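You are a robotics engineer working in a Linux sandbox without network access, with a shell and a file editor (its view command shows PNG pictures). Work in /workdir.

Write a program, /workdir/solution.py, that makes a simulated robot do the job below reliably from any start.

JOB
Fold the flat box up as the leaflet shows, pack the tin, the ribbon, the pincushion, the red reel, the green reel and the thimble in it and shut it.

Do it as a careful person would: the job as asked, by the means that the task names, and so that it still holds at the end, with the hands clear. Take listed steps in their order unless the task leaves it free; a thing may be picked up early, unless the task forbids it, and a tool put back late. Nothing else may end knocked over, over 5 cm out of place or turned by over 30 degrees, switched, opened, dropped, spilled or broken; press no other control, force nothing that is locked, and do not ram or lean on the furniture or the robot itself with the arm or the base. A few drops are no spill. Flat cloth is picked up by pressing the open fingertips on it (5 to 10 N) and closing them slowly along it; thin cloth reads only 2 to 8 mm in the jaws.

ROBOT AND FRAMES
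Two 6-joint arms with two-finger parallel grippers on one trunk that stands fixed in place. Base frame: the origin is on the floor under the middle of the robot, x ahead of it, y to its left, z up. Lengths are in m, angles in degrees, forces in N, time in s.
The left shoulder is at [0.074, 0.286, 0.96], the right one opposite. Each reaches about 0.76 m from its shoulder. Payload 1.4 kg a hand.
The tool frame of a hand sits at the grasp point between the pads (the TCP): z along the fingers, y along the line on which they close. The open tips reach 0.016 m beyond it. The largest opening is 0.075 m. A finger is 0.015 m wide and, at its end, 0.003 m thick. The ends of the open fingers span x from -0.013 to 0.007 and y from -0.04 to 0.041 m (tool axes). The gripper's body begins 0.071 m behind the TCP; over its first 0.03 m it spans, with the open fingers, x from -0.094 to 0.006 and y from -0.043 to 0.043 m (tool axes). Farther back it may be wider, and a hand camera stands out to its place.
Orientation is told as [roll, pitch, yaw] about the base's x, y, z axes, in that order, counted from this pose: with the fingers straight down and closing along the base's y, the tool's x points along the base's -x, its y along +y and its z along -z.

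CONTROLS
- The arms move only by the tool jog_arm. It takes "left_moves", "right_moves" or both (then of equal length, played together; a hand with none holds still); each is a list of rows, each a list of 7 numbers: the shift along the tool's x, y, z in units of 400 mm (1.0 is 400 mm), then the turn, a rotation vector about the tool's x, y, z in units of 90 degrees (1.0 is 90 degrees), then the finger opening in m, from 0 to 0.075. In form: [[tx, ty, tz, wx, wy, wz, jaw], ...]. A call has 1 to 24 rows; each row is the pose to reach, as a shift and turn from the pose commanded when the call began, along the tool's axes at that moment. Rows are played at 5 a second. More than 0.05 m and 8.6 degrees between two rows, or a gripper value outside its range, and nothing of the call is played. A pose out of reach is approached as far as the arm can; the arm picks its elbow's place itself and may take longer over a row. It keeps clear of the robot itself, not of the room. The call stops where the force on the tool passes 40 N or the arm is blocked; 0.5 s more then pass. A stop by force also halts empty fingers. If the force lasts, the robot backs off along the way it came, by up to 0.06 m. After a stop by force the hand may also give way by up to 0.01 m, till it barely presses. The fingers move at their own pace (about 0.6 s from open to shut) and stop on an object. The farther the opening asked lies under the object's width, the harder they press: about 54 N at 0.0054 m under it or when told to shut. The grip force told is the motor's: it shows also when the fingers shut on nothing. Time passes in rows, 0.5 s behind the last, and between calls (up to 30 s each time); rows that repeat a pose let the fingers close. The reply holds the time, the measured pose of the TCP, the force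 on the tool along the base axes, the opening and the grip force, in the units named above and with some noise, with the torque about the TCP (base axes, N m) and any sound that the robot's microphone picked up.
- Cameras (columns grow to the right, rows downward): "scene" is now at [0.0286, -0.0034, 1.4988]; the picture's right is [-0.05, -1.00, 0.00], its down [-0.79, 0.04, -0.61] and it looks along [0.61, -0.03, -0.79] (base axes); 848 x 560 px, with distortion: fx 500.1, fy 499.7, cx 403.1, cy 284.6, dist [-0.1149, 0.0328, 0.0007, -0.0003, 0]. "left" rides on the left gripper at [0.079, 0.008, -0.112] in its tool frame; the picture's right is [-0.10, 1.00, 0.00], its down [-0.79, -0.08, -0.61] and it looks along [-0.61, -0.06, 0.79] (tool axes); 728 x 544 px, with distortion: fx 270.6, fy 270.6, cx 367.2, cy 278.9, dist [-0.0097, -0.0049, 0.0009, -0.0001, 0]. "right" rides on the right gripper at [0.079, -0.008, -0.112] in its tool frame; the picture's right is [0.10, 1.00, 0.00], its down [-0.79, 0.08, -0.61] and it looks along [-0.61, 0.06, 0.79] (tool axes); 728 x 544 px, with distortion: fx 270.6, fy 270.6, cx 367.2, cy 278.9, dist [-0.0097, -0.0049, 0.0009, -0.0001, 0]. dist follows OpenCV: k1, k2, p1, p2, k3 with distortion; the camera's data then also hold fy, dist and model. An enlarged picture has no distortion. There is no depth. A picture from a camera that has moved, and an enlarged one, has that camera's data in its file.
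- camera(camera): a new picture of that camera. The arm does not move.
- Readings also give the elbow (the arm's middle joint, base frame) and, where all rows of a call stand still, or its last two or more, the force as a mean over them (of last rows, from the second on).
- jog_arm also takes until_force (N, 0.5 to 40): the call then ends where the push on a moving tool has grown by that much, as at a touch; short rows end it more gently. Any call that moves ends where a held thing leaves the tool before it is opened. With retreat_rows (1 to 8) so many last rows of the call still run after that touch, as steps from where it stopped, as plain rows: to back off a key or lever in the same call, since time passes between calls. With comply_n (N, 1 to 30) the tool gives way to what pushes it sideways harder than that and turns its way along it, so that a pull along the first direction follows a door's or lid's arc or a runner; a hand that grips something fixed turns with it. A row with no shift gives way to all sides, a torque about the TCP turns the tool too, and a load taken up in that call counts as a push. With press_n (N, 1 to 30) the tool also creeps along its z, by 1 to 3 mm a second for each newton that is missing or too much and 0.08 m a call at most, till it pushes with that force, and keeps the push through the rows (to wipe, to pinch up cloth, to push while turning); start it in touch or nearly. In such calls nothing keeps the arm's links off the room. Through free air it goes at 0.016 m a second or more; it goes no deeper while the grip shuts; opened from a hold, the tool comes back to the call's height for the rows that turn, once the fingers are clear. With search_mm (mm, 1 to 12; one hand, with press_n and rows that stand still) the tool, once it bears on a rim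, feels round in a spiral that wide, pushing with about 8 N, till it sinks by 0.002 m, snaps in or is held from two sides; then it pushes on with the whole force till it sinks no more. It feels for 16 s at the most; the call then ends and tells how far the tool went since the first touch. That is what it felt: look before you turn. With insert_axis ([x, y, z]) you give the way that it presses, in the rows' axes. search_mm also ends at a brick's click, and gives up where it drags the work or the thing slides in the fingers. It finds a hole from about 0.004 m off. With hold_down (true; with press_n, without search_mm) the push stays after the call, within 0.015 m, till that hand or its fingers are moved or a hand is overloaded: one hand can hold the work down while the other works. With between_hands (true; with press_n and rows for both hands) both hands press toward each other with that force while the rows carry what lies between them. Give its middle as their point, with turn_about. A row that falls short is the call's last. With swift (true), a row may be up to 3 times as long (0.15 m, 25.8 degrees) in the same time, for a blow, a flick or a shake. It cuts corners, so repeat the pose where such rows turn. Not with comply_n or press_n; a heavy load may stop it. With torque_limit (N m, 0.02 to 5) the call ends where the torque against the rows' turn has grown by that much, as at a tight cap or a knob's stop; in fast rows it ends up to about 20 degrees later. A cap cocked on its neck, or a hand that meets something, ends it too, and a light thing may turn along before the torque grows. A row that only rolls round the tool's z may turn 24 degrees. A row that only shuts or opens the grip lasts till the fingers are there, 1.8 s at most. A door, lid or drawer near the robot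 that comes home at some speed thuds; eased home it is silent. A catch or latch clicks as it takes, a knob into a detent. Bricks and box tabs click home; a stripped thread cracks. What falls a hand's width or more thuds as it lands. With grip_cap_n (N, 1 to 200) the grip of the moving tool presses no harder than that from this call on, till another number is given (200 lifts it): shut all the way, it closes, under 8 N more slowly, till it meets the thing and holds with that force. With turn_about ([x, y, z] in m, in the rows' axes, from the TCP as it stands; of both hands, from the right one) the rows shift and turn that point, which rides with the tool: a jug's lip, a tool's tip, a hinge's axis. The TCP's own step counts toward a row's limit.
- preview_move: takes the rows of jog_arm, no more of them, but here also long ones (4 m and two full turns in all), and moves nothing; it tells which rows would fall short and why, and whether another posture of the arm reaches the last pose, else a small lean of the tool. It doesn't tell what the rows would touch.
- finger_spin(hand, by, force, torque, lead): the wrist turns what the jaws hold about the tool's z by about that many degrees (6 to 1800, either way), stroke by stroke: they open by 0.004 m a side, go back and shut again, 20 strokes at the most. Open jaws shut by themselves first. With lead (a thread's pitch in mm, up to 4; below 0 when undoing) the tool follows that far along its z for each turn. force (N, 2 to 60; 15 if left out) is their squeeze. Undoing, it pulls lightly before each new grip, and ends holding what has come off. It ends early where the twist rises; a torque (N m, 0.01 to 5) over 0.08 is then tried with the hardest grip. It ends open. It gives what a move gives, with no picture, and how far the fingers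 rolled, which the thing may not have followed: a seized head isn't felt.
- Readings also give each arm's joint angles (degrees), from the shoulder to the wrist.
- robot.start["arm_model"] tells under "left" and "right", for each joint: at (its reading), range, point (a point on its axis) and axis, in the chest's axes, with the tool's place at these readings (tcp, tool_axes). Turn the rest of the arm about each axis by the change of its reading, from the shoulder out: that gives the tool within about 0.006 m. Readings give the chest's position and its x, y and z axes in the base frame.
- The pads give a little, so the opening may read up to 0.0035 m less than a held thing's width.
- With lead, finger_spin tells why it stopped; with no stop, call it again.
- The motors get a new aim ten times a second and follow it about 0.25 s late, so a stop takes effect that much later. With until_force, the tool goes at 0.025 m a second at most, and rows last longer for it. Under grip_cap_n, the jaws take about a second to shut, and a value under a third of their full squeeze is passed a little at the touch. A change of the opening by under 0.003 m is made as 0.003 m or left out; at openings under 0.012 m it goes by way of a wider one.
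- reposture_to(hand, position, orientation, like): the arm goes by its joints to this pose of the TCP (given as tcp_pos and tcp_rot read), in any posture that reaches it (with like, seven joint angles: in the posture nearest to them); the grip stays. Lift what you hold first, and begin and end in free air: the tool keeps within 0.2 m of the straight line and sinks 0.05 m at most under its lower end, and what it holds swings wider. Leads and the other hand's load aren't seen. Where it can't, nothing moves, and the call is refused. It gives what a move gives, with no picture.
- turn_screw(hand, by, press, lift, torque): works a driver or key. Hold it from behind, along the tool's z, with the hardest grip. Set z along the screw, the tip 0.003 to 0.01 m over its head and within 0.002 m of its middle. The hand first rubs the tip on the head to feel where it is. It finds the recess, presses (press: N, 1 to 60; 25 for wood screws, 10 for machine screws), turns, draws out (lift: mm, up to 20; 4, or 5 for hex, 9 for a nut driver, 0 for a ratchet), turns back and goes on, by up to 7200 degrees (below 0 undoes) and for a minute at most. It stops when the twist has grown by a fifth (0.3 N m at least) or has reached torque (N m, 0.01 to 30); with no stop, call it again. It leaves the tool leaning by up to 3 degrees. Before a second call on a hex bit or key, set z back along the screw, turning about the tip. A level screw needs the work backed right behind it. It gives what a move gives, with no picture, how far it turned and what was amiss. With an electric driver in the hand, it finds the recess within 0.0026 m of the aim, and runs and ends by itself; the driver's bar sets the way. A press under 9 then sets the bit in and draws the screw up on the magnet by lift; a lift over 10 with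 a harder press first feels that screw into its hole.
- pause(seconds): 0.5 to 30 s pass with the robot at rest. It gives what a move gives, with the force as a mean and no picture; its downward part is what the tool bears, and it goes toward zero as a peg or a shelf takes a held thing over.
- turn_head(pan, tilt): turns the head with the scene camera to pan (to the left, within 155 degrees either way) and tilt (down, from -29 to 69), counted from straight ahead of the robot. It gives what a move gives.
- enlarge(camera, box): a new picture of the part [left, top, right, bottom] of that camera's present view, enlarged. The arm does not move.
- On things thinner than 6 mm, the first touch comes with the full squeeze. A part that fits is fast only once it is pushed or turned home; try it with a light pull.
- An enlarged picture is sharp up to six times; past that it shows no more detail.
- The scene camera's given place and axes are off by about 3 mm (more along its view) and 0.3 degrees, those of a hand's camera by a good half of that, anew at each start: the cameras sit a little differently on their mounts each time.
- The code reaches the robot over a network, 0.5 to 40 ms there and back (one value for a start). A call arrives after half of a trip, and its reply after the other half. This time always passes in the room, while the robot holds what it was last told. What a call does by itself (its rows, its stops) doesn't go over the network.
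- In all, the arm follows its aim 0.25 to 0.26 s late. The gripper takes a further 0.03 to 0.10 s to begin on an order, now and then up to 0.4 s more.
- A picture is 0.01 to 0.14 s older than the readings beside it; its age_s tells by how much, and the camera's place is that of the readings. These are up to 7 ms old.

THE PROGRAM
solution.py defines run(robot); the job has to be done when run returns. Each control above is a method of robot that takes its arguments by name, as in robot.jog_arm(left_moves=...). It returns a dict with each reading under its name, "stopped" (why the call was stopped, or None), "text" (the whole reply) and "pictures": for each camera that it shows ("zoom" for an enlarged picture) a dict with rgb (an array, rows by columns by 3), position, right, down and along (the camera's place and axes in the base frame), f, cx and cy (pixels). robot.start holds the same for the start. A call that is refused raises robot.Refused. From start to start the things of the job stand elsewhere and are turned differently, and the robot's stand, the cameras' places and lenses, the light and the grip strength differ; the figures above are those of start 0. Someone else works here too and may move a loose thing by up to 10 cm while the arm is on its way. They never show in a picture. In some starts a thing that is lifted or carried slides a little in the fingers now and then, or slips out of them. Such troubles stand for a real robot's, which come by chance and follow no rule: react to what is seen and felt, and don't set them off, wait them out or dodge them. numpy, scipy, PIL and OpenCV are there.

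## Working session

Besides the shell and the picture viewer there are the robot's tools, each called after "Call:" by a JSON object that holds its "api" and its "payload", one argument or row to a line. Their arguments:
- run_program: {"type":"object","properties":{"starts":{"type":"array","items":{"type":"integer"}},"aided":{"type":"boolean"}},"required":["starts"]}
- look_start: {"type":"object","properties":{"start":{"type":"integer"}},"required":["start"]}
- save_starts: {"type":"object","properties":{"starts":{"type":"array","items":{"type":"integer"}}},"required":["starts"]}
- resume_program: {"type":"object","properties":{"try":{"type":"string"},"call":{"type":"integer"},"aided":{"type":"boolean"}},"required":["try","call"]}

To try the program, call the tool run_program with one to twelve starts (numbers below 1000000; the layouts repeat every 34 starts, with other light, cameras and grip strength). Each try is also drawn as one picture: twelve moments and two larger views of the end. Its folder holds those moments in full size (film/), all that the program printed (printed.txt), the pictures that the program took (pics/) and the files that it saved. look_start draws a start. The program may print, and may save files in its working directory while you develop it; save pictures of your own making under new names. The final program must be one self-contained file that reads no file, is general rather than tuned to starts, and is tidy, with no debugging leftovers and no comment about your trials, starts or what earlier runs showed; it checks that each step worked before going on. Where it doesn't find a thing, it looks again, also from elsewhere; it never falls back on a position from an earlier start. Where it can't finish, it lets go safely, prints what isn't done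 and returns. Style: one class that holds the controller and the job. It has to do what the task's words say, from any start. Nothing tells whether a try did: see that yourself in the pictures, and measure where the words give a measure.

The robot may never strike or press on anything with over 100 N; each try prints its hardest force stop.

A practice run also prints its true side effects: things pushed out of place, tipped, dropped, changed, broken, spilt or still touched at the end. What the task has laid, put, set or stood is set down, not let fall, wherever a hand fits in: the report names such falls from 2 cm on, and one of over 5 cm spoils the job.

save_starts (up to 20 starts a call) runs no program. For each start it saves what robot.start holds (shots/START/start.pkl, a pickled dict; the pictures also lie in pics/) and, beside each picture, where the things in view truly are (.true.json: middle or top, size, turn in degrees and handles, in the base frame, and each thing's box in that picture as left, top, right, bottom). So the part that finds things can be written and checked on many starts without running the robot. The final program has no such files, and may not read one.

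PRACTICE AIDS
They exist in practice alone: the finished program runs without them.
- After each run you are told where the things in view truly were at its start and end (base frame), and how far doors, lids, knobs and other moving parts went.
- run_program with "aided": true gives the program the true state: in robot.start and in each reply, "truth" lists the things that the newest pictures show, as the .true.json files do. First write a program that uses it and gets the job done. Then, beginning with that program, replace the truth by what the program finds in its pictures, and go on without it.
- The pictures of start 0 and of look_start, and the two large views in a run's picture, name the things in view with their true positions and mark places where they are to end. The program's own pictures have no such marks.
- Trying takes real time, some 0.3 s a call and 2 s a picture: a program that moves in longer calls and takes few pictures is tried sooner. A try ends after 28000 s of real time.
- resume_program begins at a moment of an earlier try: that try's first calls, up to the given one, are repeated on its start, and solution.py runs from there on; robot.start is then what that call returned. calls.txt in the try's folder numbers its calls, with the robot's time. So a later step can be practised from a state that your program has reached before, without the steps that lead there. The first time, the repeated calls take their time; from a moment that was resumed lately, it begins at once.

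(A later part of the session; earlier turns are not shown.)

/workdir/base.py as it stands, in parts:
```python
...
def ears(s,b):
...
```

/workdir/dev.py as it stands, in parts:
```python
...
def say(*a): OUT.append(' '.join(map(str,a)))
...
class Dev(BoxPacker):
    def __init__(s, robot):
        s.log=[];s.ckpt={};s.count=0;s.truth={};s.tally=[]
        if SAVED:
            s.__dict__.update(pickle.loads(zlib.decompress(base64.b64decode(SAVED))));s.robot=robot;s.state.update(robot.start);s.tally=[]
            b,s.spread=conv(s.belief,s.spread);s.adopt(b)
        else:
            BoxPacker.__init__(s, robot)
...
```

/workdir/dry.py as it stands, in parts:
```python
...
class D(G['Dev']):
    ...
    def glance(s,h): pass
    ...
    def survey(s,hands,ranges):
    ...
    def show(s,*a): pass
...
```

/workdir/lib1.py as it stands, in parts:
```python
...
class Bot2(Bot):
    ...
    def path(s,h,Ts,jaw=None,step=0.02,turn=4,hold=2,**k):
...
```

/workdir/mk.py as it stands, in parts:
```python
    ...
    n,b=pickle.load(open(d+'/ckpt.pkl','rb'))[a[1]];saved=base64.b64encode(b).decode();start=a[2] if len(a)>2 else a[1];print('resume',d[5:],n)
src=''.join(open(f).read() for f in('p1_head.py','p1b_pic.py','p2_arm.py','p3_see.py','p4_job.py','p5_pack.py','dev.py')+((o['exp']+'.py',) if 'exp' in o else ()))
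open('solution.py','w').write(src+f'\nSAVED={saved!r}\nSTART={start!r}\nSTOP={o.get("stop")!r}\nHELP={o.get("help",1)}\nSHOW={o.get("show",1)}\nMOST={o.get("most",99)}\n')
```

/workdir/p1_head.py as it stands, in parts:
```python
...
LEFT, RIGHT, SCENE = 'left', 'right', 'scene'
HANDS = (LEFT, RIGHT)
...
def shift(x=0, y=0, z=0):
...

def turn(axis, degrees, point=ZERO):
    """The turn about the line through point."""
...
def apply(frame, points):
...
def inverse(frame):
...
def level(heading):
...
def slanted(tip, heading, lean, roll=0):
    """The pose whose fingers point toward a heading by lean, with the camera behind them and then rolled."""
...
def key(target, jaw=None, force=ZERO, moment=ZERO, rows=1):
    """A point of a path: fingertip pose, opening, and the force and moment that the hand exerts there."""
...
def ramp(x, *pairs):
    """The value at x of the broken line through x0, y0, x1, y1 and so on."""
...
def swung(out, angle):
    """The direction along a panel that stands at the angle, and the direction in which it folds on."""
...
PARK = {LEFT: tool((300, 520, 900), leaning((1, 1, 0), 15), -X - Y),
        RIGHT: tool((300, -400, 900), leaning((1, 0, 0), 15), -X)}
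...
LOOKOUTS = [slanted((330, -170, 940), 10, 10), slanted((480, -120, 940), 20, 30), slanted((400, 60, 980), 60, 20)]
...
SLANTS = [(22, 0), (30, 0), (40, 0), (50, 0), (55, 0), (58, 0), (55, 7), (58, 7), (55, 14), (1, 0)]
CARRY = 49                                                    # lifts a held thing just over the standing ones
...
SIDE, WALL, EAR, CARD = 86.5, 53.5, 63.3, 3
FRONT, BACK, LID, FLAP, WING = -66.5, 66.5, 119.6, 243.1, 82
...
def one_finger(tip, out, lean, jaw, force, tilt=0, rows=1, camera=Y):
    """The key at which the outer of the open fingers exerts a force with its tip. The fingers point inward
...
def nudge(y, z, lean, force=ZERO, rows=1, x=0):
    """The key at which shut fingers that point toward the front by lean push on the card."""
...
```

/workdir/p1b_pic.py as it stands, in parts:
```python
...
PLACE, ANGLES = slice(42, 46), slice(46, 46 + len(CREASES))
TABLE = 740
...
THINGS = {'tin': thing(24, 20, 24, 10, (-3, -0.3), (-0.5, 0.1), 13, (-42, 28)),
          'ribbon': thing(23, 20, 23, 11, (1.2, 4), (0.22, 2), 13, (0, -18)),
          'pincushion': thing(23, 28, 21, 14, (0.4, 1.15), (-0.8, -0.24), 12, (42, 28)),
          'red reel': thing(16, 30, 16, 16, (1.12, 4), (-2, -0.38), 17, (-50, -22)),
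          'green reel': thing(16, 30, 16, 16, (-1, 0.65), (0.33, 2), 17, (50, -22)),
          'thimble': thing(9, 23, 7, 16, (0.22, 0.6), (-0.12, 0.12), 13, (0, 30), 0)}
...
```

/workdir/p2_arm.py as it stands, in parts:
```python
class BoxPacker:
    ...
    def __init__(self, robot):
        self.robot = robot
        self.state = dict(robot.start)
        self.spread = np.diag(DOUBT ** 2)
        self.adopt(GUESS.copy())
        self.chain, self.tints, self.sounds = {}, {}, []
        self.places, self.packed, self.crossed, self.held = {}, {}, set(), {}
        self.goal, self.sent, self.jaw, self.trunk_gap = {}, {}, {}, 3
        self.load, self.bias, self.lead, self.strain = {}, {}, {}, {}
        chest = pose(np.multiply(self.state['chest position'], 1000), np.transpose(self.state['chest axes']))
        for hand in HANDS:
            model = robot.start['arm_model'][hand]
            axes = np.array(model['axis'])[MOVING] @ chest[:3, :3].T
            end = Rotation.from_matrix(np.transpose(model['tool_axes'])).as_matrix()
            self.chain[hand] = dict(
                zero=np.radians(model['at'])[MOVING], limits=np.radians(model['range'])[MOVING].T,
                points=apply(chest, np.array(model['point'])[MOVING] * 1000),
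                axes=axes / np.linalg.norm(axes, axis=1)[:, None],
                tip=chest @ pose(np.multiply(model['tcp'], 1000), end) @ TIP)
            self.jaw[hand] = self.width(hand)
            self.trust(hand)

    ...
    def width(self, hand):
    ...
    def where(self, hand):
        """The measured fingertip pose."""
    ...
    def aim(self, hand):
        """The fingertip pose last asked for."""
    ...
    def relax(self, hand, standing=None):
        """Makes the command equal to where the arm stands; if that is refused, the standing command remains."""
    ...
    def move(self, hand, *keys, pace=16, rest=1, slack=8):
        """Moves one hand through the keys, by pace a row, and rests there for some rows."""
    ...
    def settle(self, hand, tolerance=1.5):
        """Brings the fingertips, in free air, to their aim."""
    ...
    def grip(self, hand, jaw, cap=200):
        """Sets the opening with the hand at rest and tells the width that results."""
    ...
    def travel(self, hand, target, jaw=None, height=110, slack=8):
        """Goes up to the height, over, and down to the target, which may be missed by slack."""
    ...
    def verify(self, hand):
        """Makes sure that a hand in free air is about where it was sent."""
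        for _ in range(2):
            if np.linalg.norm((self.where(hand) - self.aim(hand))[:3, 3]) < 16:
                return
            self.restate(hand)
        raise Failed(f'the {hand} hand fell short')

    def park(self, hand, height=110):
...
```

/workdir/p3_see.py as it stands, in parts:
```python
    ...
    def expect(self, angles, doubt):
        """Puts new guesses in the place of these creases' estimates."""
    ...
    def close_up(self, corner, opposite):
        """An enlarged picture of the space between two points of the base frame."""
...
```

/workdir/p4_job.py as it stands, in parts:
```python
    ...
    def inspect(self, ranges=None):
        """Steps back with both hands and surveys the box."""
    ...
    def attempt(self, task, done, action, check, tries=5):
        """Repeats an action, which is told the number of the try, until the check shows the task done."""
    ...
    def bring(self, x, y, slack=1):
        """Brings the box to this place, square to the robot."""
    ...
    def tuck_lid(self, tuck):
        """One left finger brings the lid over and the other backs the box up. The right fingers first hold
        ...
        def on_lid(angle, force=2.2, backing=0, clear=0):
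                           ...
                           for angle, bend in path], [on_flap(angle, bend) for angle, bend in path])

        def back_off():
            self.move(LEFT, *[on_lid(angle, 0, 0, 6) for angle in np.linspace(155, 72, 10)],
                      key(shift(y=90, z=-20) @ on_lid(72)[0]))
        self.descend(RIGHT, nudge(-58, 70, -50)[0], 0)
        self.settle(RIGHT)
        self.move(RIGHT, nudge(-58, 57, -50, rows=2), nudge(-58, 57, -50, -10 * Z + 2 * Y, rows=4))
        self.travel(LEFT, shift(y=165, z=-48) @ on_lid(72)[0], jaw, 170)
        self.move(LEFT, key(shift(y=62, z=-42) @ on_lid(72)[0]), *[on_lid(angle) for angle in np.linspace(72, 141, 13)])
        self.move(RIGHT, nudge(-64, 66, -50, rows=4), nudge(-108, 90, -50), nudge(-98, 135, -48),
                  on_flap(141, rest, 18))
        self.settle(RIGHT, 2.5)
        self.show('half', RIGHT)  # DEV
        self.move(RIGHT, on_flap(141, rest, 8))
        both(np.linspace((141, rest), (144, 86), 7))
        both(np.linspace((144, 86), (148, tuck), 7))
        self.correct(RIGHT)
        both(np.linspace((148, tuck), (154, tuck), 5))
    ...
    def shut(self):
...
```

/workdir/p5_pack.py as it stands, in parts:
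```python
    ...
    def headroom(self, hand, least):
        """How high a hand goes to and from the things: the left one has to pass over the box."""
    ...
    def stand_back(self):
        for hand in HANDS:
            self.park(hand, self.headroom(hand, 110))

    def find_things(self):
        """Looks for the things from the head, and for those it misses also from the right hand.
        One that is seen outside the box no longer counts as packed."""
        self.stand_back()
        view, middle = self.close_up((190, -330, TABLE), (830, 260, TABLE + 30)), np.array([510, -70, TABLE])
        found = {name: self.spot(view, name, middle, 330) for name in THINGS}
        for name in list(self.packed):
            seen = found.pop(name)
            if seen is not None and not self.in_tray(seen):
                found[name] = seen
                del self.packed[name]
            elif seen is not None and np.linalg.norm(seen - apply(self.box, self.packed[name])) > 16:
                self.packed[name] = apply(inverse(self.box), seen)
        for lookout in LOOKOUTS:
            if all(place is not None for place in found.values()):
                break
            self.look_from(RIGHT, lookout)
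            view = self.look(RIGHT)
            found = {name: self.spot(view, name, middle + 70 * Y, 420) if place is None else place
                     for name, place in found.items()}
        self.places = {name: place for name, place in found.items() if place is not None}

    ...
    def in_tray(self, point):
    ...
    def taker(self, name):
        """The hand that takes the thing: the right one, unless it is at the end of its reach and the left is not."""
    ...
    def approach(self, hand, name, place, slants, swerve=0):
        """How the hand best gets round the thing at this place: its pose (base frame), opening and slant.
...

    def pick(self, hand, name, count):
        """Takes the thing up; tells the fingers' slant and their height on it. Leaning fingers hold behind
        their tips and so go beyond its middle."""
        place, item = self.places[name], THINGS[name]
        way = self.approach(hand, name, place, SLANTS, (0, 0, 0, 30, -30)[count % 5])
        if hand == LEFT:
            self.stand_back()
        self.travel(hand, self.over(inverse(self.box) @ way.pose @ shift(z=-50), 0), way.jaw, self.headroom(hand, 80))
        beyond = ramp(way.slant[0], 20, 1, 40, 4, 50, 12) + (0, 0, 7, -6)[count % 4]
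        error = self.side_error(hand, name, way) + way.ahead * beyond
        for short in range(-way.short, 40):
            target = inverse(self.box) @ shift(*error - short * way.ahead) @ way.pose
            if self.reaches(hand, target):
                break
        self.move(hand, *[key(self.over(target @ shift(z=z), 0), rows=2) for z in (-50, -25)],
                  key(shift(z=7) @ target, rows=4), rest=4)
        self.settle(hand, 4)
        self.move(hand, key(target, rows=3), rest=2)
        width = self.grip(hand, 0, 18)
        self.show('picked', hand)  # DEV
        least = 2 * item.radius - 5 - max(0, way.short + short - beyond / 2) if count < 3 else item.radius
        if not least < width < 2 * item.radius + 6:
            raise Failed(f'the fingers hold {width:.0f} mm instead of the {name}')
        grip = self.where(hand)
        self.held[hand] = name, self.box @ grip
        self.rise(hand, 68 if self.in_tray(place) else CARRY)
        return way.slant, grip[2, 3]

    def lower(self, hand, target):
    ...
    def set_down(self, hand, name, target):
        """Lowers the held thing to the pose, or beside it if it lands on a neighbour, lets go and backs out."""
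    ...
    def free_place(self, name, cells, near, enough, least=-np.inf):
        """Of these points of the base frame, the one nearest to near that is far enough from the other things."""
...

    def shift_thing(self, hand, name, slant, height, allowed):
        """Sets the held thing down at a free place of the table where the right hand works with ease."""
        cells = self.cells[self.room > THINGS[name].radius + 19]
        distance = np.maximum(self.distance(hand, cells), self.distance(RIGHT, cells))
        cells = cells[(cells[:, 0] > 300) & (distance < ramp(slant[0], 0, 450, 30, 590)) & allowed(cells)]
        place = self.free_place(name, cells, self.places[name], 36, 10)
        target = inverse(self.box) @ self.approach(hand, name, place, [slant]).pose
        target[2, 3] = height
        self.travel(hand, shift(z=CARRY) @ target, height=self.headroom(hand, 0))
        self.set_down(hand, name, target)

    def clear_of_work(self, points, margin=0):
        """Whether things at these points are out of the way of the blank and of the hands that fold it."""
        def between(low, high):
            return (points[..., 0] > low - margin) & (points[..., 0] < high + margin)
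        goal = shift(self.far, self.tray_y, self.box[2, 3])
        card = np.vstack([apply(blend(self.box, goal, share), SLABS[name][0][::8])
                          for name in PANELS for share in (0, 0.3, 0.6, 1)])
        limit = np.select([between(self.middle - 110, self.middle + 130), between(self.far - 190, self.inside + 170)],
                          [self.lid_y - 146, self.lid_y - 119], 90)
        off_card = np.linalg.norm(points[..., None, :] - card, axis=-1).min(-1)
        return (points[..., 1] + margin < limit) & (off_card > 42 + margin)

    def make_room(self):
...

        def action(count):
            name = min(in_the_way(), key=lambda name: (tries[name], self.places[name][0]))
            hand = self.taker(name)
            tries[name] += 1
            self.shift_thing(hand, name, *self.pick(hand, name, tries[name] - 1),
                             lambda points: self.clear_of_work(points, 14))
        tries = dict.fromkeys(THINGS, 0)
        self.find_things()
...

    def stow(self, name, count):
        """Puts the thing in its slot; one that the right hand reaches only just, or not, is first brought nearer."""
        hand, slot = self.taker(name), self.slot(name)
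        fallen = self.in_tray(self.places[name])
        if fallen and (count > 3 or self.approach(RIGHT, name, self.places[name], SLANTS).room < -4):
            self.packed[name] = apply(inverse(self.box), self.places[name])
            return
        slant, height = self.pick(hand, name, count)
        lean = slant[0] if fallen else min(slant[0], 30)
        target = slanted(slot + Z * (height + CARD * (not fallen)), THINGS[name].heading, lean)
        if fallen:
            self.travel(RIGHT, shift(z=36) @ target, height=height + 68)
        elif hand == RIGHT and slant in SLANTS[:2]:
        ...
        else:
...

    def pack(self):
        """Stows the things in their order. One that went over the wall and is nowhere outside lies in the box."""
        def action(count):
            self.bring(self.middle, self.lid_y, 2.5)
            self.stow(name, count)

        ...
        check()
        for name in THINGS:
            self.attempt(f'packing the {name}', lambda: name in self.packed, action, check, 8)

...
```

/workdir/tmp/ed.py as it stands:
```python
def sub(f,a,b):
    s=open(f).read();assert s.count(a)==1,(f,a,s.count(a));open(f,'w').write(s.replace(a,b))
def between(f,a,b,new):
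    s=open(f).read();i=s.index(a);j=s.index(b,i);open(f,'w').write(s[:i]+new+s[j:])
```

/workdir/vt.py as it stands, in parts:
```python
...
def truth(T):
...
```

```bash
cd /workdir && wc -l runs/081_start3625/calls.txt && tail -2 runs/081_start3625/calls.txt | cut -c1-100 && cat > tmp/e82.py <<'E'
import sys;sys.path.insert(0,'tmp')
from ed import *
f='p5_pack.py'
sub('p2_arm.py',"        self.goal, self.sent, self.jaw, self.trunk_gap","        self.misses, self.reseated = dict.fromkeys(THINGS, 0), []\n        self.goal, self.sent, self.jaw, self.trunk_gap")
sub('p2_arm.py','''        """Makes sure that a hand in free air is about where it was sent."""
        for _ in range(2):
            if np.linalg.norm((self.where(hand) - self.aim(hand))[:3, 3]) < 16:''','''        """Makes sure that a hand in free air is about where it was sent, allowing for its sag."""
        for _ in range(2):
            if np.linalg.norm((self.where(hand) - self.aim(hand))[:3, 3] + 5 * Z) < 19:''')
sub(f,'''        for hand in HANDS:
            self.park(hand, self.headroom(hand, 110))
''','''        for hand in HANDS:
            if np.linalg.norm((self.box @ self.aim(hand) - PARK[hand])[:3, 3]) > 20:
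                self.park(hand, self.headroom(hand, 110))
''')
sub(f,"One that is seen outside the box no longer counts as packed.","One that is seen outside the box, or where the flap would land on it, no longer counts as packed.")
between(f,"            seen = found.pop(name)\n","        for lookout in LOOKOUTS",'''            seen = found.pop(name)
            if seen is None:
                continue
            spot = apply(inverse(self.box), seen)
            if not self.in_tray(seen) or spot[1] - THINGS[name].radius < FRONT + 16.5 and self.reseated.count(name) < 2:
                self.reseated.append(name)
                found[name] = seen
                del self.packed[name]
            elif np.linalg.norm(spot - self.packed[name]) > 16:
                self.packed[name] = spot
''')
between(f,"    def pick(","        way = self.approach(hand, name, place, SLANTS, (0",'''    def pick(self, hand, name):
        """Takes the thing up, and after misses in other ways. Leaning fingers hold behind their tips and so go beyond
        its middle. Tells their slant, their height on it, and how much farther than usual they went."""
        place, item, count = self.places[name], THINGS[name], self.misses[name]
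        self.misses[name] += 1
''')
sub(f,'''        beyond = ramp(way.slant[0], 20, 1, 40, 4, 50, 12) + (0, 0, 7, -6)[count % 4]
''','''        farther = (0, 0, 7, -6)[count % 4]
        beyond = ramp(way.slant[0], 20, 1, 40, 4, 50, 12) + farther
''')
sub(f,"        return way.slant, grip[2, 3]\n","        return SimpleNamespace(slant=way.slant, height=grip[2, 3], farther=farther - way.short - short)\n")
between(f,"    def shift_thing(","    def clear_of_work(",'''    def shift_thing(self, hand, name, hold, allowed):
        """Sets the held thing down at a free place of the table where the right hand works with ease."""
        cells = self.cells[self.room > THINGS[name].radius + 19]
        distance = np.maximum(self.distance(hand, cells), self.distance(RIGHT, cells))
        cells = cells[(cells[:, 0] > 300) & (distance < ramp(hold.slant[0], 0, 450, 30, 590)) & allowed(cells)]
        place = self.free_place(name, cells, self.places[name], 36, 10)
        target = inverse(self.box) @ self.approach(hand, name, place, [hold.slant]).pose
        target[2, 3] = hold.height
        self.travel(hand, shift(z=CARRY) @ target, height=self.headroom(hand, 0))
        self.set_down(hand, name, target)
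        self.misses[name] = 0

''')
sub(f,'''            self.shift_thing(hand, name, *self.pick(hand, name, tries[name] - 1),
                             lambda points: self.clear_of_work(points, 14))
''','''            self.shift_thing(hand, name, self.pick(hand, name), lambda points: self.clear_of_work(points, 14))
''')
between(f,"    def stow(","    def pack(",'''    def stow(self, name):
        """Puts the thing in its slot; one that the right hand reaches only just, or not, is first brought nearer."""
        hand, slot, heading = self.taker(name), self.slot(name), THINGS[name].heading
        inside = self.in_tray(self.places[name])
        if inside and (self.misses[name] > 2 or self.approach(RIGHT, name, self.places[name], SLANTS).room < -4):
            self.packed[name] = apply(inverse(self.box), self.places[name])
            return
        hold = self.pick(hand, name)
        tip = slot + hold.farther * level(heading) + Z * (hold.height + CARD * (not inside))
        target = slanted(tip, heading, hold.slant[0] if inside else min(hold.slant[0], 30))
        if inside:
            self.travel(RIGHT, shift(z=36) @ target, height=hold.height + 68)
        elif hand == RIGHT and hold.slant in SLANTS[:2]:
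            self.travel(RIGHT, shift(y=-150 - slot[1], z=CARRY - CARD) @ target, height=0)
            self.glance(RIGHT)
            self.crossed.add(name)
            over_the_wall = (-120 - slot[1], 68), (0, 66), (0, 36)
            self.move(RIGHT, *[key(shift(y=y, z=z) @ target) for y, z in over_the_wall], rest=3)
        else:
            return self.shift_thing(hand, name, hold, lambda points: points[:, 1] < self.lid_y - 150)
        self.settle(RIGHT, 3)
        self.set_down(RIGHT, name, target)
        self.packed[name], self.misses[name] = slot, 0

''')
sub(f,"self.stow(name, count)","self.stow(name)")
sub(f,"        for name in THINGS:\n            self.attempt(f'packing","        for name in 2 * list(THINGS):     # a later thing may push an earlier one out of its place\n            self.attempt(f'packing")
g='p4_job.py'
sub(g,'''        def back_off():
            self.move(LEFT, *[on_lid(angle, 0, 0, 6)''','''        def by_the_back_wall():
            """Brings over a lid whose crease is bent already: if pushed higher up, its wings would jam on the ears."""
            def push(point, angle, opening, force):
                normal = swung(Y, angle)[1]
                return one_finger(point - 12 * X - normal * 3.5, -Y, -48, opening, normal * force, 0, 2, -X)
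            self.travel(LEFT, nudge(215, 70, 48)[0], 0, 170)
            self.move(LEFT, *[push(BACK * Y + 44 * swung(Y, angle)[0], angle, 0, ramp(angle, 45, 0, 90, 6))
                              for angle in range(36, 91, 6)], rest=4)
            self.show('raised', RIGHT)  # DEV
            self.move(LEFT, push(hinge - 5 * Z, 90, 36, 5), push(hinge, 115, 50, 4),
                      *[push(hinge + up * swung(Y, 141)[0], 141, 50 + up / 2, 5 - up / 20) for up in (8, 24, 44)],
                      on_lid(141))

        def back_off():
            self.move(LEFT, *[on_lid(angle, 0, 0, 6)''')
sub(g,'''        self.travel(LEFT, shift(y=165, z=-48) @ on_lid(72)[0], jaw, 170)
        self.move(LEFT, key(shift(y=62, z=-42) @ on_lid(72)[0]), *[on_lid(angle) for angle in np.linspace(72, 141, 13)])
''','''        if self.angles['lid'] > 35:
            by_the_back_wall()
        else:
            self.travel(LEFT, shift(y=165, z=-48) @ on_lid(72)[0], jaw, 170)
            self.move(LEFT, key(shift(y=62, z=-42) @ on_lid(72)[0]), *map(on_lid, np.linspace(72, 141, 13)))
''')
sub(g,'''        def action(count):
            self.bring(self.middle, self.lid_y)
            self.tuck_lid(''','''        def action(count):
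            if count:
                self.pack()
            self.bring(self.middle, self.lid_y)
            self.tuck_lid(''')
sub('dev.py',"s.robot=robot;s.state.update(robot.start);s.tally=[]","s.robot=robot;s.state.update(robot.start);s.tally=[];s.held=s.held or {}\n            if not hasattr(s,'misses'): s.misses,s.reseated=dict.fromkeys(THINGS,0),[]")
E
python3 tmp/e82.py && awk 'length>120{print FILENAME": "FNR}' p*.py; python3 mk.py help=0 most=6; python3 dry.py 21 edge=283 leaflet=760 -q; grep -n "^19[4-6][0-9]\b" runs/081_start3625/calls.txt | cut -c1-80 | head -5; head -5 runs/081_start3625/calls.txt | cut -c1-120
```

```text
2056 runs/081_start3625/calls.txt
2055 1971.6 s camera
2056 1971.6 s camera
  ears   !! hands 17@466:succeeds<fold_ear
  shut   !! card -33@1074l:together<both
end done mr1 mr2 | 0 troubles, 1104 calls 51 s
sum 3324.30629
1940:1940 1856.5 s jog_arm
1941:1941 1856.6 s preview_move
1942:1942 1857.7 s jog_arm
1943:1943 1857.8 s preview_move
1944:1944 1860.3 s jog_arm
1 0.8 s reposture_to
2 1.5 s reposture_to
3 1.6 s preview_move
4 5.1 s jog_arm
5 5.1 s preview_move
```

```bash
cd /workdir && cat > e6.py <<'E'

def STEPS(d):
    def again():
        for h in HANDS: d.relax(h);d.jaw[h]=d.width(h)
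        d.belief[PLACE]=395,29,d.box[2,3],5.6;d.expect({'back':51,'lid':50,'flap':70},4)
        d.inspect({'lid': (0, 100), 'back': (30, 100), 'flap': (30, 110)})
        d.pack();d.shut()
    return [('shut',again)]
E
python3 mk.py 081:3625 shut help=0 most=6 exp=e6
```

```text
resume 081_start3625 1712
```

Call:
{"api": "resume_program", "payload": {
  "try": "081_start3625",
  "call": 1953,
  "aided": true
}}

```text
start 3625: the program ran to its end; ended at 2029 s after 123 calls; force stops 0; side effects: none; picture: runs/082_start3625/film.png
truly, at the start (base frame, m): flat box middle [0.437, 0.275, 0.741], turned 4.0 degrees; tin middle [0.414, -0.013, 0.75], turned 137.0 degrees; flat box inside top [0.437, 0.277, 0.743], turned 4.0 degrees; ribbon middle [0.614, -0.056, 0.75], turned -146.0 degrees; pincushion middle [0.479, -0.099, 0.754], turned 18.0 degrees; red reel middle [0.511, 0.022, 0.755], turned -118.0 degrees; green reel middle [0.663, 0.162, 0.755], turned 76.0 degrees; thimble middle [0.576, -0.144, 0.751], turned -99.0 degrees; flat box left front ear middle [0.33, 0.176, 0.741], turned to -0.0 degrees (shut 90.0, open 0.0); flat box left side middle [0.324, 0.268, 0.741], turned to -0.0 degrees (shut 90.0, open 0.0); flat box front wall middle [0.443, 0.182, 0.741], turned to -0.0 degrees (shut 90.0, open 0.0); flat box wall top middle [0.445, 0.152, 0.741], turned to -0.0 degrees (shut 90.0, open 0.0); flat box inner wall middle [0.447, 0.123, 0.741], turned to -0.0 degrees (shut 90.0, open 0.0); flat box left back ear middle [0.319, 0.36, 0.741], turned to 0.0 degrees (shut 90.0, open 0.0); flat box back wall middle [0.431, 0.368, 0.741], turned to -0.0 degrees (shut 90.0, open 0.0); flat box right front ear middle [0.556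, 0.19, 0.741], turned to -0.0 degrees (shut 90.0, open 0.0)
truly, at the end (base frame, m): flat box middle [0.385, 0.097, 0.741], turned 2.0 degrees; flat box inside top [0.385, 0.099, 0.743], turned 2.0 degrees; flat box back wall middle [0.383, 0.165, 0.768], turned to 87.8 degrees (shut 90.0, open 0.0); flat box lid middle [0.384, 0.105, 0.791], turned to 95.2 degrees (shut 90.0, open 0.0); flat box left lid wing middle [0.304, 0.1, 0.771], turned to 93.1 degrees (shut 90.0, open 0.0); flat box left side middle [0.298, 0.095, 0.768], turned to 89.8 degrees (shut 90.0, open 0.0)
truly, parts that move: flat box left front ear turns from 90 (shut) to 0 (open) degrees: -0 at the start, -28.3 to 155.8 on the way, 89.6 at the end; flat box left side turns from 90 (shut) to 0 (open) degrees: -0 at the start, -0 to 147 on the way, 89.8 at the end; flat box front wall turns from 90 (shut) to 0 (open) degrees: -0 at the start, -4.8 to 90.5 on the way, 89.5 at the end; flat box wall top turns from 90 (shut) to 0 (open) degrees: -0 at the start, -0.2 to 97.1 on the way, 91.3 at the end; flat box inner wall turns from 90 (shut) to 0 (open) degrees: -0 at the start, -0.4 to 107.1 on the way, 87.9 at the end; flat box left back ear turns from 90 (shut) to 0 (open) degrees: 0 at the start, -28.3 to 158 on the way, 89.5 at the end; flat box back wall turns from 90 (shut) to 0 (open) degrees: -0 at the start, -0.7 to 90.5 on the way, 87.8 at the end; flat box right front ear turns from 90 (shut) to 0 (open) degrees: -0 at the start, -24.8 to 152.5 on the way, 89.6 at the end
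end done ?top ?top ?top | 0 troubles, 1835 calls 151 s
```

```bash
cd /workdir && cat runs/082_start3625/dev.txt | cut -c1-190; ls runs | tail -3
```

```text
# shut 1712 t1873
   restate l(-43,260,190.7) e(0,0,0) w73.2 f(4,3,1)
   restate r(-8,-198,168.6) e(-0,0,0) w74.8 f(5,1,1)
  1721 S (395,28,5.5) off(-1,2,1 y0.5) top=76/90?? bac=51/nan lid=49/49 fla=70/69 c [0, 0, 0]
 > placing the box 0 1721
  1726 g r [-0.2 -0.9  0. ] off(-1,1,1 y0.2)
  1749 S (390,102,0.3) off(-2,0,1 y-0.3) top=76/89?? c [0, 0, 0]
  1756 S (391,101,0.2) off(-3,1,1 y-0.2) fw=102/97 c [0]
  1757 things in:thi[-3 42 13]
 > shutting the lid 0 1757
  1762 g r [ 3.  -0.8 -0.1] off(-0,-0,1 y-0.2)
   1777 raised r(-0,-58,55.9) e(-0,0,-1) w0.0 f(1,-1,13) bac=90 top=89 box(-0,-0,2 y-0 t0)
   1782 half r(12,-66,134.9) e(2,0,-1) w0.0 f(-6,-2,-0) lid=57 bac=84 top=91 box(-3,-14,1 y3 t0)
   1791 bent r(11,-50,83.8) e(1,3,4) w0.0 f(0,-4,3) fla=114 lid=70 bac=85 top=91 inn=88 box(-2,-5,1 y3 t0)
   1794 in r(9,-53,54.3) e(-1,4,-0) w0.0 f(-0,-2,2) fla=113 lid=79 bac=86 top=91 inn=88 box(-2,-4,1 y3 t0)
   1799 let go r(9,-108,98.7) e(-1,-3,-6) w0.0 f(-1,1,-3) fla=93 lid=84 bac=87 top=91 box(-3,-5,1 y2 t0)
   1810 pressed r(5,-54,52.5) e(-5,-6,-2) w0.0 f(-1,-2,11) fla=84 lid=95 bac=88 top=91 inn=88 box(-4,-5,1 y2 t0)
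  1825 S (385,96,1.8) off(-0,1,1 y0.2) top=74/91?? inn=93/88 bac=88/nan lid=90/95 fla=90/84 c [0, 0, 0]
# end 1825 t1986
   1835 late r(-103,-493,159.9) e(-3,1,-0) w74.8 f(-0,0,2) lid=95 box(-0,1,1 y0 t0)
081_start3693
081_start3727
082_start3625
```

```bash
cd /workdir && python3 - <<'E'
import sys;sys.path.insert(0,'tmp')
from ed import *
sub('p4_job.py',"push(hinge - 5 * Z, 90, 36, 5), push(hinge, 115, 50, 4),","push(hinge - 5 * Z, 90, 36, 4), push(hinge + 3 * Z, 110, 50, 3),")
sub('p4_job.py',"141, 50 + up / 2, 5 - up / 20) for up in (8, 24, 44)]","141, 50 + up / 2, 3.5 - up / 40) for up in (10, 26, 44)]")
E
cat > e6.py <<'E'

def STEPS(d):
    def again():
        for h in HANDS: d.relax(h);d.jaw[h]=d.width(h)
        d.belief[PLACE]=395,29,d.box[2,3],5.6;d.expect({'back':51,'lid':50,'flap':70},4)
        d.inspect({'lid': (0, 100), 'back': (30, 100), 'flap': (30, 110)})
        d.bring(d.middle,d.lid_y);d.stand_back();d.survey((),{})
        v=d.close_up((190, -330, TABLE), (830, 260, TABLE + 30))
        for n in THINGS:
            p=d.spot(v,n,np.array([510,-70,740]),330);say('  ',n,None if p is None else apply(inverse(d.box),p),(turn(Z,-d.truth['flat box']['yaw'])[:3,:3]@np.subtract(d.truth[n]['centre'],d.truth['flat box']['centre'])*1000))
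        for n in('green reel','red reel','ribbon'):
            del d.packed[n];d.pack()
        d.shut()
    return [('shut',again)]
E
awk 'length>120{print FILENAME": "FNR}' p*.py; sed -i 's/        d.shut()/        d.shut()/; s/del d.packed\[n\];d.pack()/del d.packed[n];d.crossed.discard(n);d.pack()/' e6.py; python3 mk.py 081:3625 shut help=0 most=6 exp=e6
```

```text
resume 081_start3625 1712
```

Call:
{"api": "resume_program", "payload": {
  "try": "081_start3625",
  "call": 1953,
  "aided": true
}}

```text
start 3625: the program ran to its end; ended at 2736 s after 738 calls; force stops 2, the hardest at 44 N; side effects: none; picture: runs/083_start3625/film.png
truly, at the start (base frame, m): flat box middle [0.437, 0.275, 0.741], turned 4.0 degrees; tin middle [0.414, -0.013, 0.75], turned 137.0 degrees; flat box inside top [0.437, 0.277, 0.743], turned 4.0 degrees; ribbon middle [0.614, -0.056, 0.75], turned -146.0 degrees; pincushion middle [0.479, -0.099, 0.754], turned 18.0 degrees; red reel middle [0.511, 0.022, 0.755], turned -118.0 degrees; green reel middle [0.663, 0.162, 0.755], turned 76.0 degrees; thimble middle [0.576, -0.144, 0.751], turned -99.0 degrees; flat box left front ear middle [0.33, 0.176, 0.741], turned to -0.0 degrees (shut 90.0, open 0.0); flat box left side middle [0.324, 0.268, 0.741], turned to -0.0 degrees (shut 90.0, open 0.0); flat box front wall middle [0.443, 0.182, 0.741], turned to -0.0 degrees (shut 90.0, open 0.0); flat box wall top middle [0.445, 0.152, 0.741], turned to -0.0 degrees (shut 90.0, open 0.0); flat box inner wall middle [0.447, 0.123, 0.741], turned to -0.0 degrees (shut 90.0, open 0.0); flat box left back ear middle [0.319, 0.36, 0.741], turned to 0.0 degrees (shut 90.0, open 0.0); flat box back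 wall middle [0.431, 0.368, 0.741], turned to -0.0 degrees (shut 90.0, open 0.0); flat box right front ear middle [0.556, 0.19, 0.741], turned to -0.0 degrees (shut 90.0, open 0.0)
truly, at the end (base frame, m): flat box middle [0.384, 0.073, 0.741], turned 5.0 degrees; flat box back wall middle [0.378, 0.141, 0.768], turned to 87.8 degrees (shut 90.0, open 0.0); flat box wall top middle [0.389, 0.01, 0.794], turned to 94.3 degrees (shut 90.0, open 0.0); flat box front wall middle [0.389, 0.007, 0.768], turned to 89.5 degrees (shut 90.0, open 0.0); flat box inner wall middle [0.389, 0.014, 0.768], turned to 84.9 degrees (shut 90.0, open 0.0); flat box lid flap middle [0.388, 0.018, 0.766], turned to 84.5 degrees (shut 90.0, open 0.0)
truly, parts that move: flat box left front ear turns from 90 (shut) to 0 (open) degrees: -0 at the start, -28.3 to 155.8 on the way, 89.6 at the end; flat box left side turns from 90 (shut) to 0 (open) degrees: -0 at the start, -0 to 147 on the way, 90.1 at the end; flat box front wall turns from 90 (shut) to 0 (open) degrees: -0 at the start, -4.8 to 90.5 on the way, 89.5 at the end; flat box wall top turns from 90 (shut) to 0 (open) degrees: -0 at the start, -0.2 to 97.1 on the way, 94.3 at the end; flat box inner wall turns from 90 (shut) to 0 (open) degrees: -0 at the start, -0.4 to 107.1 on the way, 84.9 at the end; flat box left back ear turns from 90 (shut) to 0 (open) degrees: 0 at the start, -28.3 to 158 on the way, 89.5 at the end; flat box back wall turns from 90 (shut) to 0 (open) degrees: -0 at the start, -0.7 to 90.5 on the way, 87.8 at the end; flat box right front ear turns from 90 (shut) to 0 (open) degrees: -0 at the start, -24.8 to 152.5 on the way, 89.6 at the end
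end done ?top ?top gr1 ?top gr2 ?top gr3 gr4 gr5 rr1 ?top rr2 rr3 ?top rr4 ?top lid1 ?top lid2 ?top ?top lid3 ?top ?top ?top ?top | 8 troubles, 2450 calls 1191 s
```

```bash
cd /workdir && cat runs/083_start3625/dev.txt | cut -c1-190
```

```text
# shut 1712 t1873
   restate l(-43,260,190.7) e(0,0,0) w73.2 f(4,3,1)
   restate r(-8,-198,168.6) e(-0,0,0) w74.8 f(5,1,1)
  1721 S (395,28,5.5) off(-1,2,1 y0.5) top=76/90?? bac=51/nan lid=49/49 fla=70/69 c [0, 0, 0]
 > placing the box 0 1721
  1726 g r [-0.1 -0.6  0. ] off(-1,1,1 y0.2)
  1751 S (389,100,0.1) off(-2,1,1 y-0.1) top=75/89?? c [0, 0, 0]
  1758 S (390,101,0.2) off(-3,0,1 y-0.2) c [0]
   tin [-39.6  33.5   0. ] [-43.  32.  12.]
   ribbon [ -0.4 -18.2   0. ] [ -2. -17.  12.]
   pincushion [41.4 30.3  0. ] [41. 30. 16.]
   red reel [-48.7 -14.8   0. ] [-52. -15.  17.]
   green reel [ 50.6 -26.7   0. ] [ 49. -27.  17.]
   thimble None [-3. 43. 13.]
  1760 S (390,101,0.2) off(-3,0,1 y-0.2) c [0]
  1761 things gre[5 0] in:thi[-3 43 13]
 > packing the green reel 0 1761
   way right green reel [441.  74.] (55, 0) 0 jaw 62 room -3 head 45
   way right green reel [441.  74.] (55, 0) 0 jaw 62 room -3 head 45
   seen None
   1779 picked r(64,-17,18.2) e(5,1,1) w40.5 f(-3,-3,4) top=89 box(-2,17,1 y19 t0)
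!! packing the green reel: the fingers hold 40 mm instead of the green reel
  1788 S (389,113,19.1) off(-1,3,1 y-0.1) c [0]
  1789 things gre[5 0] in:thi[ 1 44 13]
 > packing the green reel 1 1789
 > placing the box 0 1789
  1794 g r [-0.1  0.7 -0. ] off(-2,4,1 y0.3)
  1819 S (394,99,0.0) off(-1,3,1 y-0.0) top=74/88?? c [0, 0, 0]
   way right green reel [463.  97.] (30, 0) 0 jaw 62 room 8 head 105
   way right green reel [463.  97.] (30, 0) 0 jaw 62 room 8 head 105
   seen None
   1837 picked r(71,3,16.7) e(3,4,-0) w2.7 f(3,2,1) top=88 box(-6,-21,2 y15 t0)
!! packing the green reel: the fingers hold 3 mm instead of the green reel
  1850 S (386,73,13.6) off(-2,2,1 y-0.6) c [0]
  1851 things red[10 -1] gre[ 5 -1] in:thi[ 5 53 13]
 > packing the green reel 2 1851
   way right green reel [457.  48.] (40, 0) 0 jaw 62 room 4 head 41
   way right green reel [457.  48.] (40, 0) 0 jaw 62 room 4 head 41
   seen None
   1863 picked r(73,-34,18.1) e(0,2,1) w42.7 f(-3,-2,4) top=88 box(-15,-12,1 y18 t0)
!! packing the green reel: the fingers hold 43 mm instead of the green reel
  1870 S (376,56,31.4) off(-0,4,1 y-0.4) top=73/87?? c [0]
  1871 things red[10 -2] gre[ 4 -1] in:thi[10 55 13]
 > packing the green reel 3 1871
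 > placing the box 0 1871
  1876 g r [ 0.2 -0.3 -0. ] off(-0,4,1 y-0.4)
  1901 S (390,98,-0.1) off(-1,1,1 y0.1) top=74/86 c [0, 0, 0]
  1908 S (391,98,-0.1) off(-2,1,1 y0.1) c [0]
  1909 things red[11 -1] gre[ 4 -1] in:thi[11 55 13]
 > packing the green reel 4 1909
  1910 S (391,98,-0.1) off(-2,1,1 y0.1) c [0]
  1911 things red[11 -1] gre[ 5 -1] in:thi[11 55 13]
 > packing the green reel 5 1911
  1912 S (391,98,-0.1) off(-2,1,1 y0.1) c [0]
  1913 things red[11 -1] in:gre[ 67 -40  17]
 > packing the red reel 0 1913
   way right red reel [334.  67.] (58, 0) 0 jaw 62 room -1 head 43
   way right red reel [334.  67.] (58, 0) 0 jaw 62 room -1 head 43
   seen None
   1925 picked r(-50,-21,24.9) e(-2,1,-1) w0.0 f(-1,-1,1) top=86 box(43,48,1 y-4 t0)
!! packing the red reel: the fingers hold 0 mm instead of the red reel
  1930 S (436,145,-3.3) off(-2,1,1 y-0.7) c [0]
  1931 things red[9 0] in:gre[ 65 -39  17]
 > packing the red reel 1 1931
 > placing the box 0 1931
  1936 g r [-0.8  1.  -0. ] off(-3,2,1 y-0.5)
  1957 S (391,99,0.3) off(-1,2,1 y-0.3) top=70/86?? c [0, 0, 0]
   way right red reel [385. 115.] (58, 0) 0 jaw 62 room -0 head 32
   way right red reel [385. 115.] (58, 0) 0 jaw 62 room -0 head 32
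   seen None
   1969 picked r(5,27,30.0) e(1,4,4) w0.0 f(-2,-4,3) top=86 box(-2,2,1 y-0 t0)
!! packing the red reel: the fingers hold 0 mm instead of the red reel
  1978 S (391,100,0.3) off(-2,1,1 y-0.3) c [0]
  1979 things red[ 7 -1] in:gre[ 65 -40  17]
 > packing the red reel 2 1979
   way right red reel [340.  65.] (50, 0) 0 jaw 62 room -1 head 43
   way right red reel [340.  65.] (50, 0) 0 jaw 62 room -1 head 43
   seen None
   1991 picked r(-39,-20,15.2) e(-2,1,-2) w0.0 f(-3,-3,3) top=86 box(54,50,1 y-2 t0)
!! packing the red reel: the fingers hold 0 mm instead of the red reel
  1996 S (447,149,-1.9) off(-2,1,1 y-0.1) c [0]
  1997 things red[11  1] in:gre[ 61 -42  17]
 > packing the red reel 3 1997
 > placing the box 0 1997
  2002 g r [ 1.2  0.8 -0.2] off(-0,2,1 y-0.1)
  2027 S (396,103,0.0) off(-1,2,1 y-0.0) top=66/86?? c [0, 0, 0]
  2034 S (396,104,0.1) off(-1,1,1 y-0.1) c [0]
  2035 things red[9 0] in:gre[ 62 -42  17]
 > packing the red reel 4 2035
  2036 S (396,104,0.1) off(-1,1,1 y-0.1) c [0]
  2037 things in:red[-61 -40  17]
  2038 S (396,104,0.1) off(-1,1,1 y-0.1) c [0]
  2039 things red[9 0] in:gre[ 62 -42  17]
 > packing the red reel 0 2039
  2040 S (396,104,0.1) off(-1,1,1 y-0.1) c [0]
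  2041 things in:red[-61 -40  17]
  2042 S (396,104,0.1) off(-1,1,1 y-0.1) c [0]
  2043 things rib[ 4 -2] in:red[-61 -40  17]
 > packing the ribbon 0 2043
   way right ribbon [388.  88.] (30, 0) 0 jaw 62 room -2 head -20
   way right ribbon [388.  88.] (30, 0) 0 jaw 62 room -2 head -20
   seen [10.7 -6.2]
   2057 picked r(-8,-21,11.9) e(-1,-3,-1) w44.8 f(-3,-3,5) top=86 box(-1,1,1 y-0 t0)
   2074 set r(-0,-19,12.1) e(-0,-1,0) w44.8 f(-0,0,5) top=86 box(-1,1,1 y-0 t0)
  2087 S (396,105,0.2) off(-1,0,1 y-0.2) c [0]
  2088 things in:rib[  3 -22  12]
 > shutting the lid 0 2088
  2093 g r [ 1.7 -0.4 -0.1] off(0,0,1 y-0.1)
   2112 raised r(-4,-57,56.0) e(-4,1,-1) w0.0 f(-3,-3,13) bac=90 top=86 box(0,0,2 y-0 t0)
   2123 half r(11,-66,136.4) e(1,0,1) w0.0 f(2,-0,1) lid=57 bac=84 top=90 box(-3,-16,1 y2 t0)
   2132 bent r(7,-50,80.8) e(-3,3,1) w0.0 f(-1,-3,2) fla=115 lid=71 bac=85 top=90 box(-4,-5,1 y3 t0)
   2135 in r(10,-54,57.0) e(0,3,3) w0.0 f(0,-2,1) fla=113 lid=79 bac=86 top=90 box(-3,-4,1 y3 t0)
   2140 let go r(12,-108,100.8) e(2,-3,-4) w0.0 f(0,1,-2) fla=94 lid=80 bac=86 top=90 box(-4,-5,1 y2 t0)
   2147 pressed r(16,-40,77.1) e(6,8,22) w0.0 f(-2,-2,15) fla=93 lid=82 bac=87 top=90 box(-4,-5,1 y2 t0)
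  2162 S (391,98,1.5) off(-1,1,1 y0.5) top=62/90?? bac=87/nan lid=83/82 fla=90/94 c [0, 0, 0]
 > shutting the lid 1 2162
  2167 S (392,98,1.6) off(-2,1,1 y0.4) c [0]
  2168 things in:rib[  4 -24  12]
  2173 g r [ 2.2 -1.2 -0.1] off(0,-0,1 y0.3)
   2192 raised r(-2,-57,56.9) e(-2,1,-0) w0.0 f(0,-3,14) fla=69 top=90 box(0,2,2 y-1 t0)
   2203 half r(13,-64,122.9) e(3,1,1) w0.0 f(-4,-2,1) fla=68 lid=58 top=92 inn=87 box(-1,-14,1 y2 t0)
   2212 bent r(10,-51,79.8) e(-0,0,1) w0.0 f(-0,-2,2) fla=126 lid=69 top=92 inn=87 box(-2,-12,1 y2 t0)
   2215 in r(10,-53,53.8) e(-0,2,-0) w0.0 f(0,-1,2) fla=122 top=92 inn=87 box(-2,-9,1 y2 t0)
   2220 let go r(9,-103,101.5) e(-1,2,-4) w0.0 f(-2,0,-3) top=92 inn=87 box(-3,-10,1 y0 t0)
   2225 pressed r(13,-40,75.6) e(3,8,21) w0.0 f(-1,-1,15) top=92 inn=87 box(-3,-10,1 y0 t0)
  2240 S (387,87,2.2) off(0,1,1 y-0.2) top=58/92?? inn=93/87 bac=87/nan lid=83/82 fla=91/94 c [0, 0, 0]
 > shutting the lid 2 2240
  2245 S (388,87,2.1) off(-1,1,1 y-0.1) top=58/92?? c [0]
  2246 things in:rib[  3 -24  12]
  2251 g r [ 1.5 -0.2 -0.1] off(0,1,1 y-0.1)
   2270 raised r(-2,-56,57.3) e(-2,2,0) w0.0 f(-2,-3,13) fla=73 top=92 inn=87 box(-1,5,2 y-0 t0)
   2281 half r(13,-65,122.8) e(3,0,1) w0.0 f(-2,-2,0) fla=73 lid=58 bac=83 top=94 inn=85 box(-3,-17,1 y3 t0)
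   2290 bent r(8,-47,80.7) e(-2,2,2) w0.0 f(-1,-2,2) fla=128 lid=67 top=94 inn=85 box(-4,-11,1 y3 t0)
   2293 in r(11,-53,54.0) e(1,1,-0) w0.0 f(1,0,2) fla=120 lid=78 top=94 inn=85 box(-4,-7,1 y4 t0)
   2298 let go r(12,-105,101.7) e(2,-0,-3) w0.0 f(-1,1,-2) top=94 box(-6,-8,1 y3 t0)
   2303 pressed r(16,-41,76.3) e(6,7,21) w0.0 f(-2,-2,14) top=94 inn=85 box(-6,-8,1 y3 t0)
  2318 S (381,78,4.4) off(-0,0,1 y-0.4) top=55/94?? inn=93/85 bac=87/nan lid=82/82 fla=90/94 c [0, 0, 0]
 > shutting the lid 3 2318
 > placing the box 0 2318
  2323 g r [-2.5 -3.6  0.1] off(1,2,1 y-0.4)
   stopped stopped in row 3 (right hand): the force on the tool passed its limit at 40 N (the readings are from after the stop); the commanded pose is now the measured one 2327
   restate r(-13,-62,83.3) e(0,0,-0) w40.0 f(-1,-1,6)
!! placing the box: stopped in row 3 (right hand): the force on the tool passed its limit at 40 N (the readings are from after the stop); the commanded pose is now
  2337 S (385,82,4.2) off(-1,1,1 y-0.2) top=55/94?? inn=93/85 c [0, 0, 0]
 > placing the box 1 2337
  2342 g r [-0.4 -3.2  0.1] off(-0,2,1 y-0.2)
   stopped stopped in row 3 (right hand): the force on the tool passed its limit at 44 N (the readings are from after the stop); the commanded pose is now the measured one 2346
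   restate r(-17,-68,84.7) e(0,0,0) w40.0 f(-1,-0,5)
!! placing the box: stopped in row 3 (right hand): the force on the tool passed its limit at 44 N (the readings are from after the stop); the commanded pose is now
  2356 S (387,86,4.2) off(-2,1,1 y-0.2) top=55/94?? inn=93/85 fla=99/94 c [0, 0, 0]
  2361 S (387,86,4.1) off(-2,1,1 y-0.1) top=55/94?? c [0]
  2362 things in:rib[  2 -25  12]
  2367 g r [ 1.8 -0.2 -0.1] off(-0,1,1 y-0.0)
   2386 raised r(-5,-57,57.8) e(-5,1,1) w0.0 f(-1,-3,14) fla=75 top=94 inn=85 box(0,7,2 y-1 t0)
   2397 half r(13,-63,119.2) e(3,0,2) w0.0 f(2,-1,4) fla=76 lid=60 bac=82 top=94 inn=85 box(-2,-16,1 y1 t0)
   2406 bent r(8,-49,76.0) e(-2,0,-3) w0.0 f(-1,-2,2) fla=131 lid=68 top=94 inn=85 box(-2,-15,1 y1 t0)
   2409 in r(10,-53,53.3) e(0,1,-1) w0.0 f(-1,-2,2) fla=129 lid=79 top=94 inn=85 box(-2,-14,1 y1 t0)
   2414 let go r(13,-102,105.3) e(3,3,0) w0.0 f(0,2,-3) fla=94 top=94 inn=85 box(-2,-13,1 y1 t0)
   2425 pressed r(4,-55,52.9) e(-6,-7,-2) w0.0 f(-2,-2,12) fla=84 lid=95 top=94 inn=85 box(-2,-13,1 y1 t0)
  2440 S (384,73,5.1) off(1,0,1 y-0.1) top=68/94?? inn=93/85 bac=88/nan lid=89/95 fla=90/84 c [0, 0, 0]
# end 2440 t2694
   2450 late r(-128,-463,159.0) e(-3,0,-1) w75.1 f(-0,1,1) fla=84 top=94 inn=85 box(1,0,1 y-0 t0)
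```

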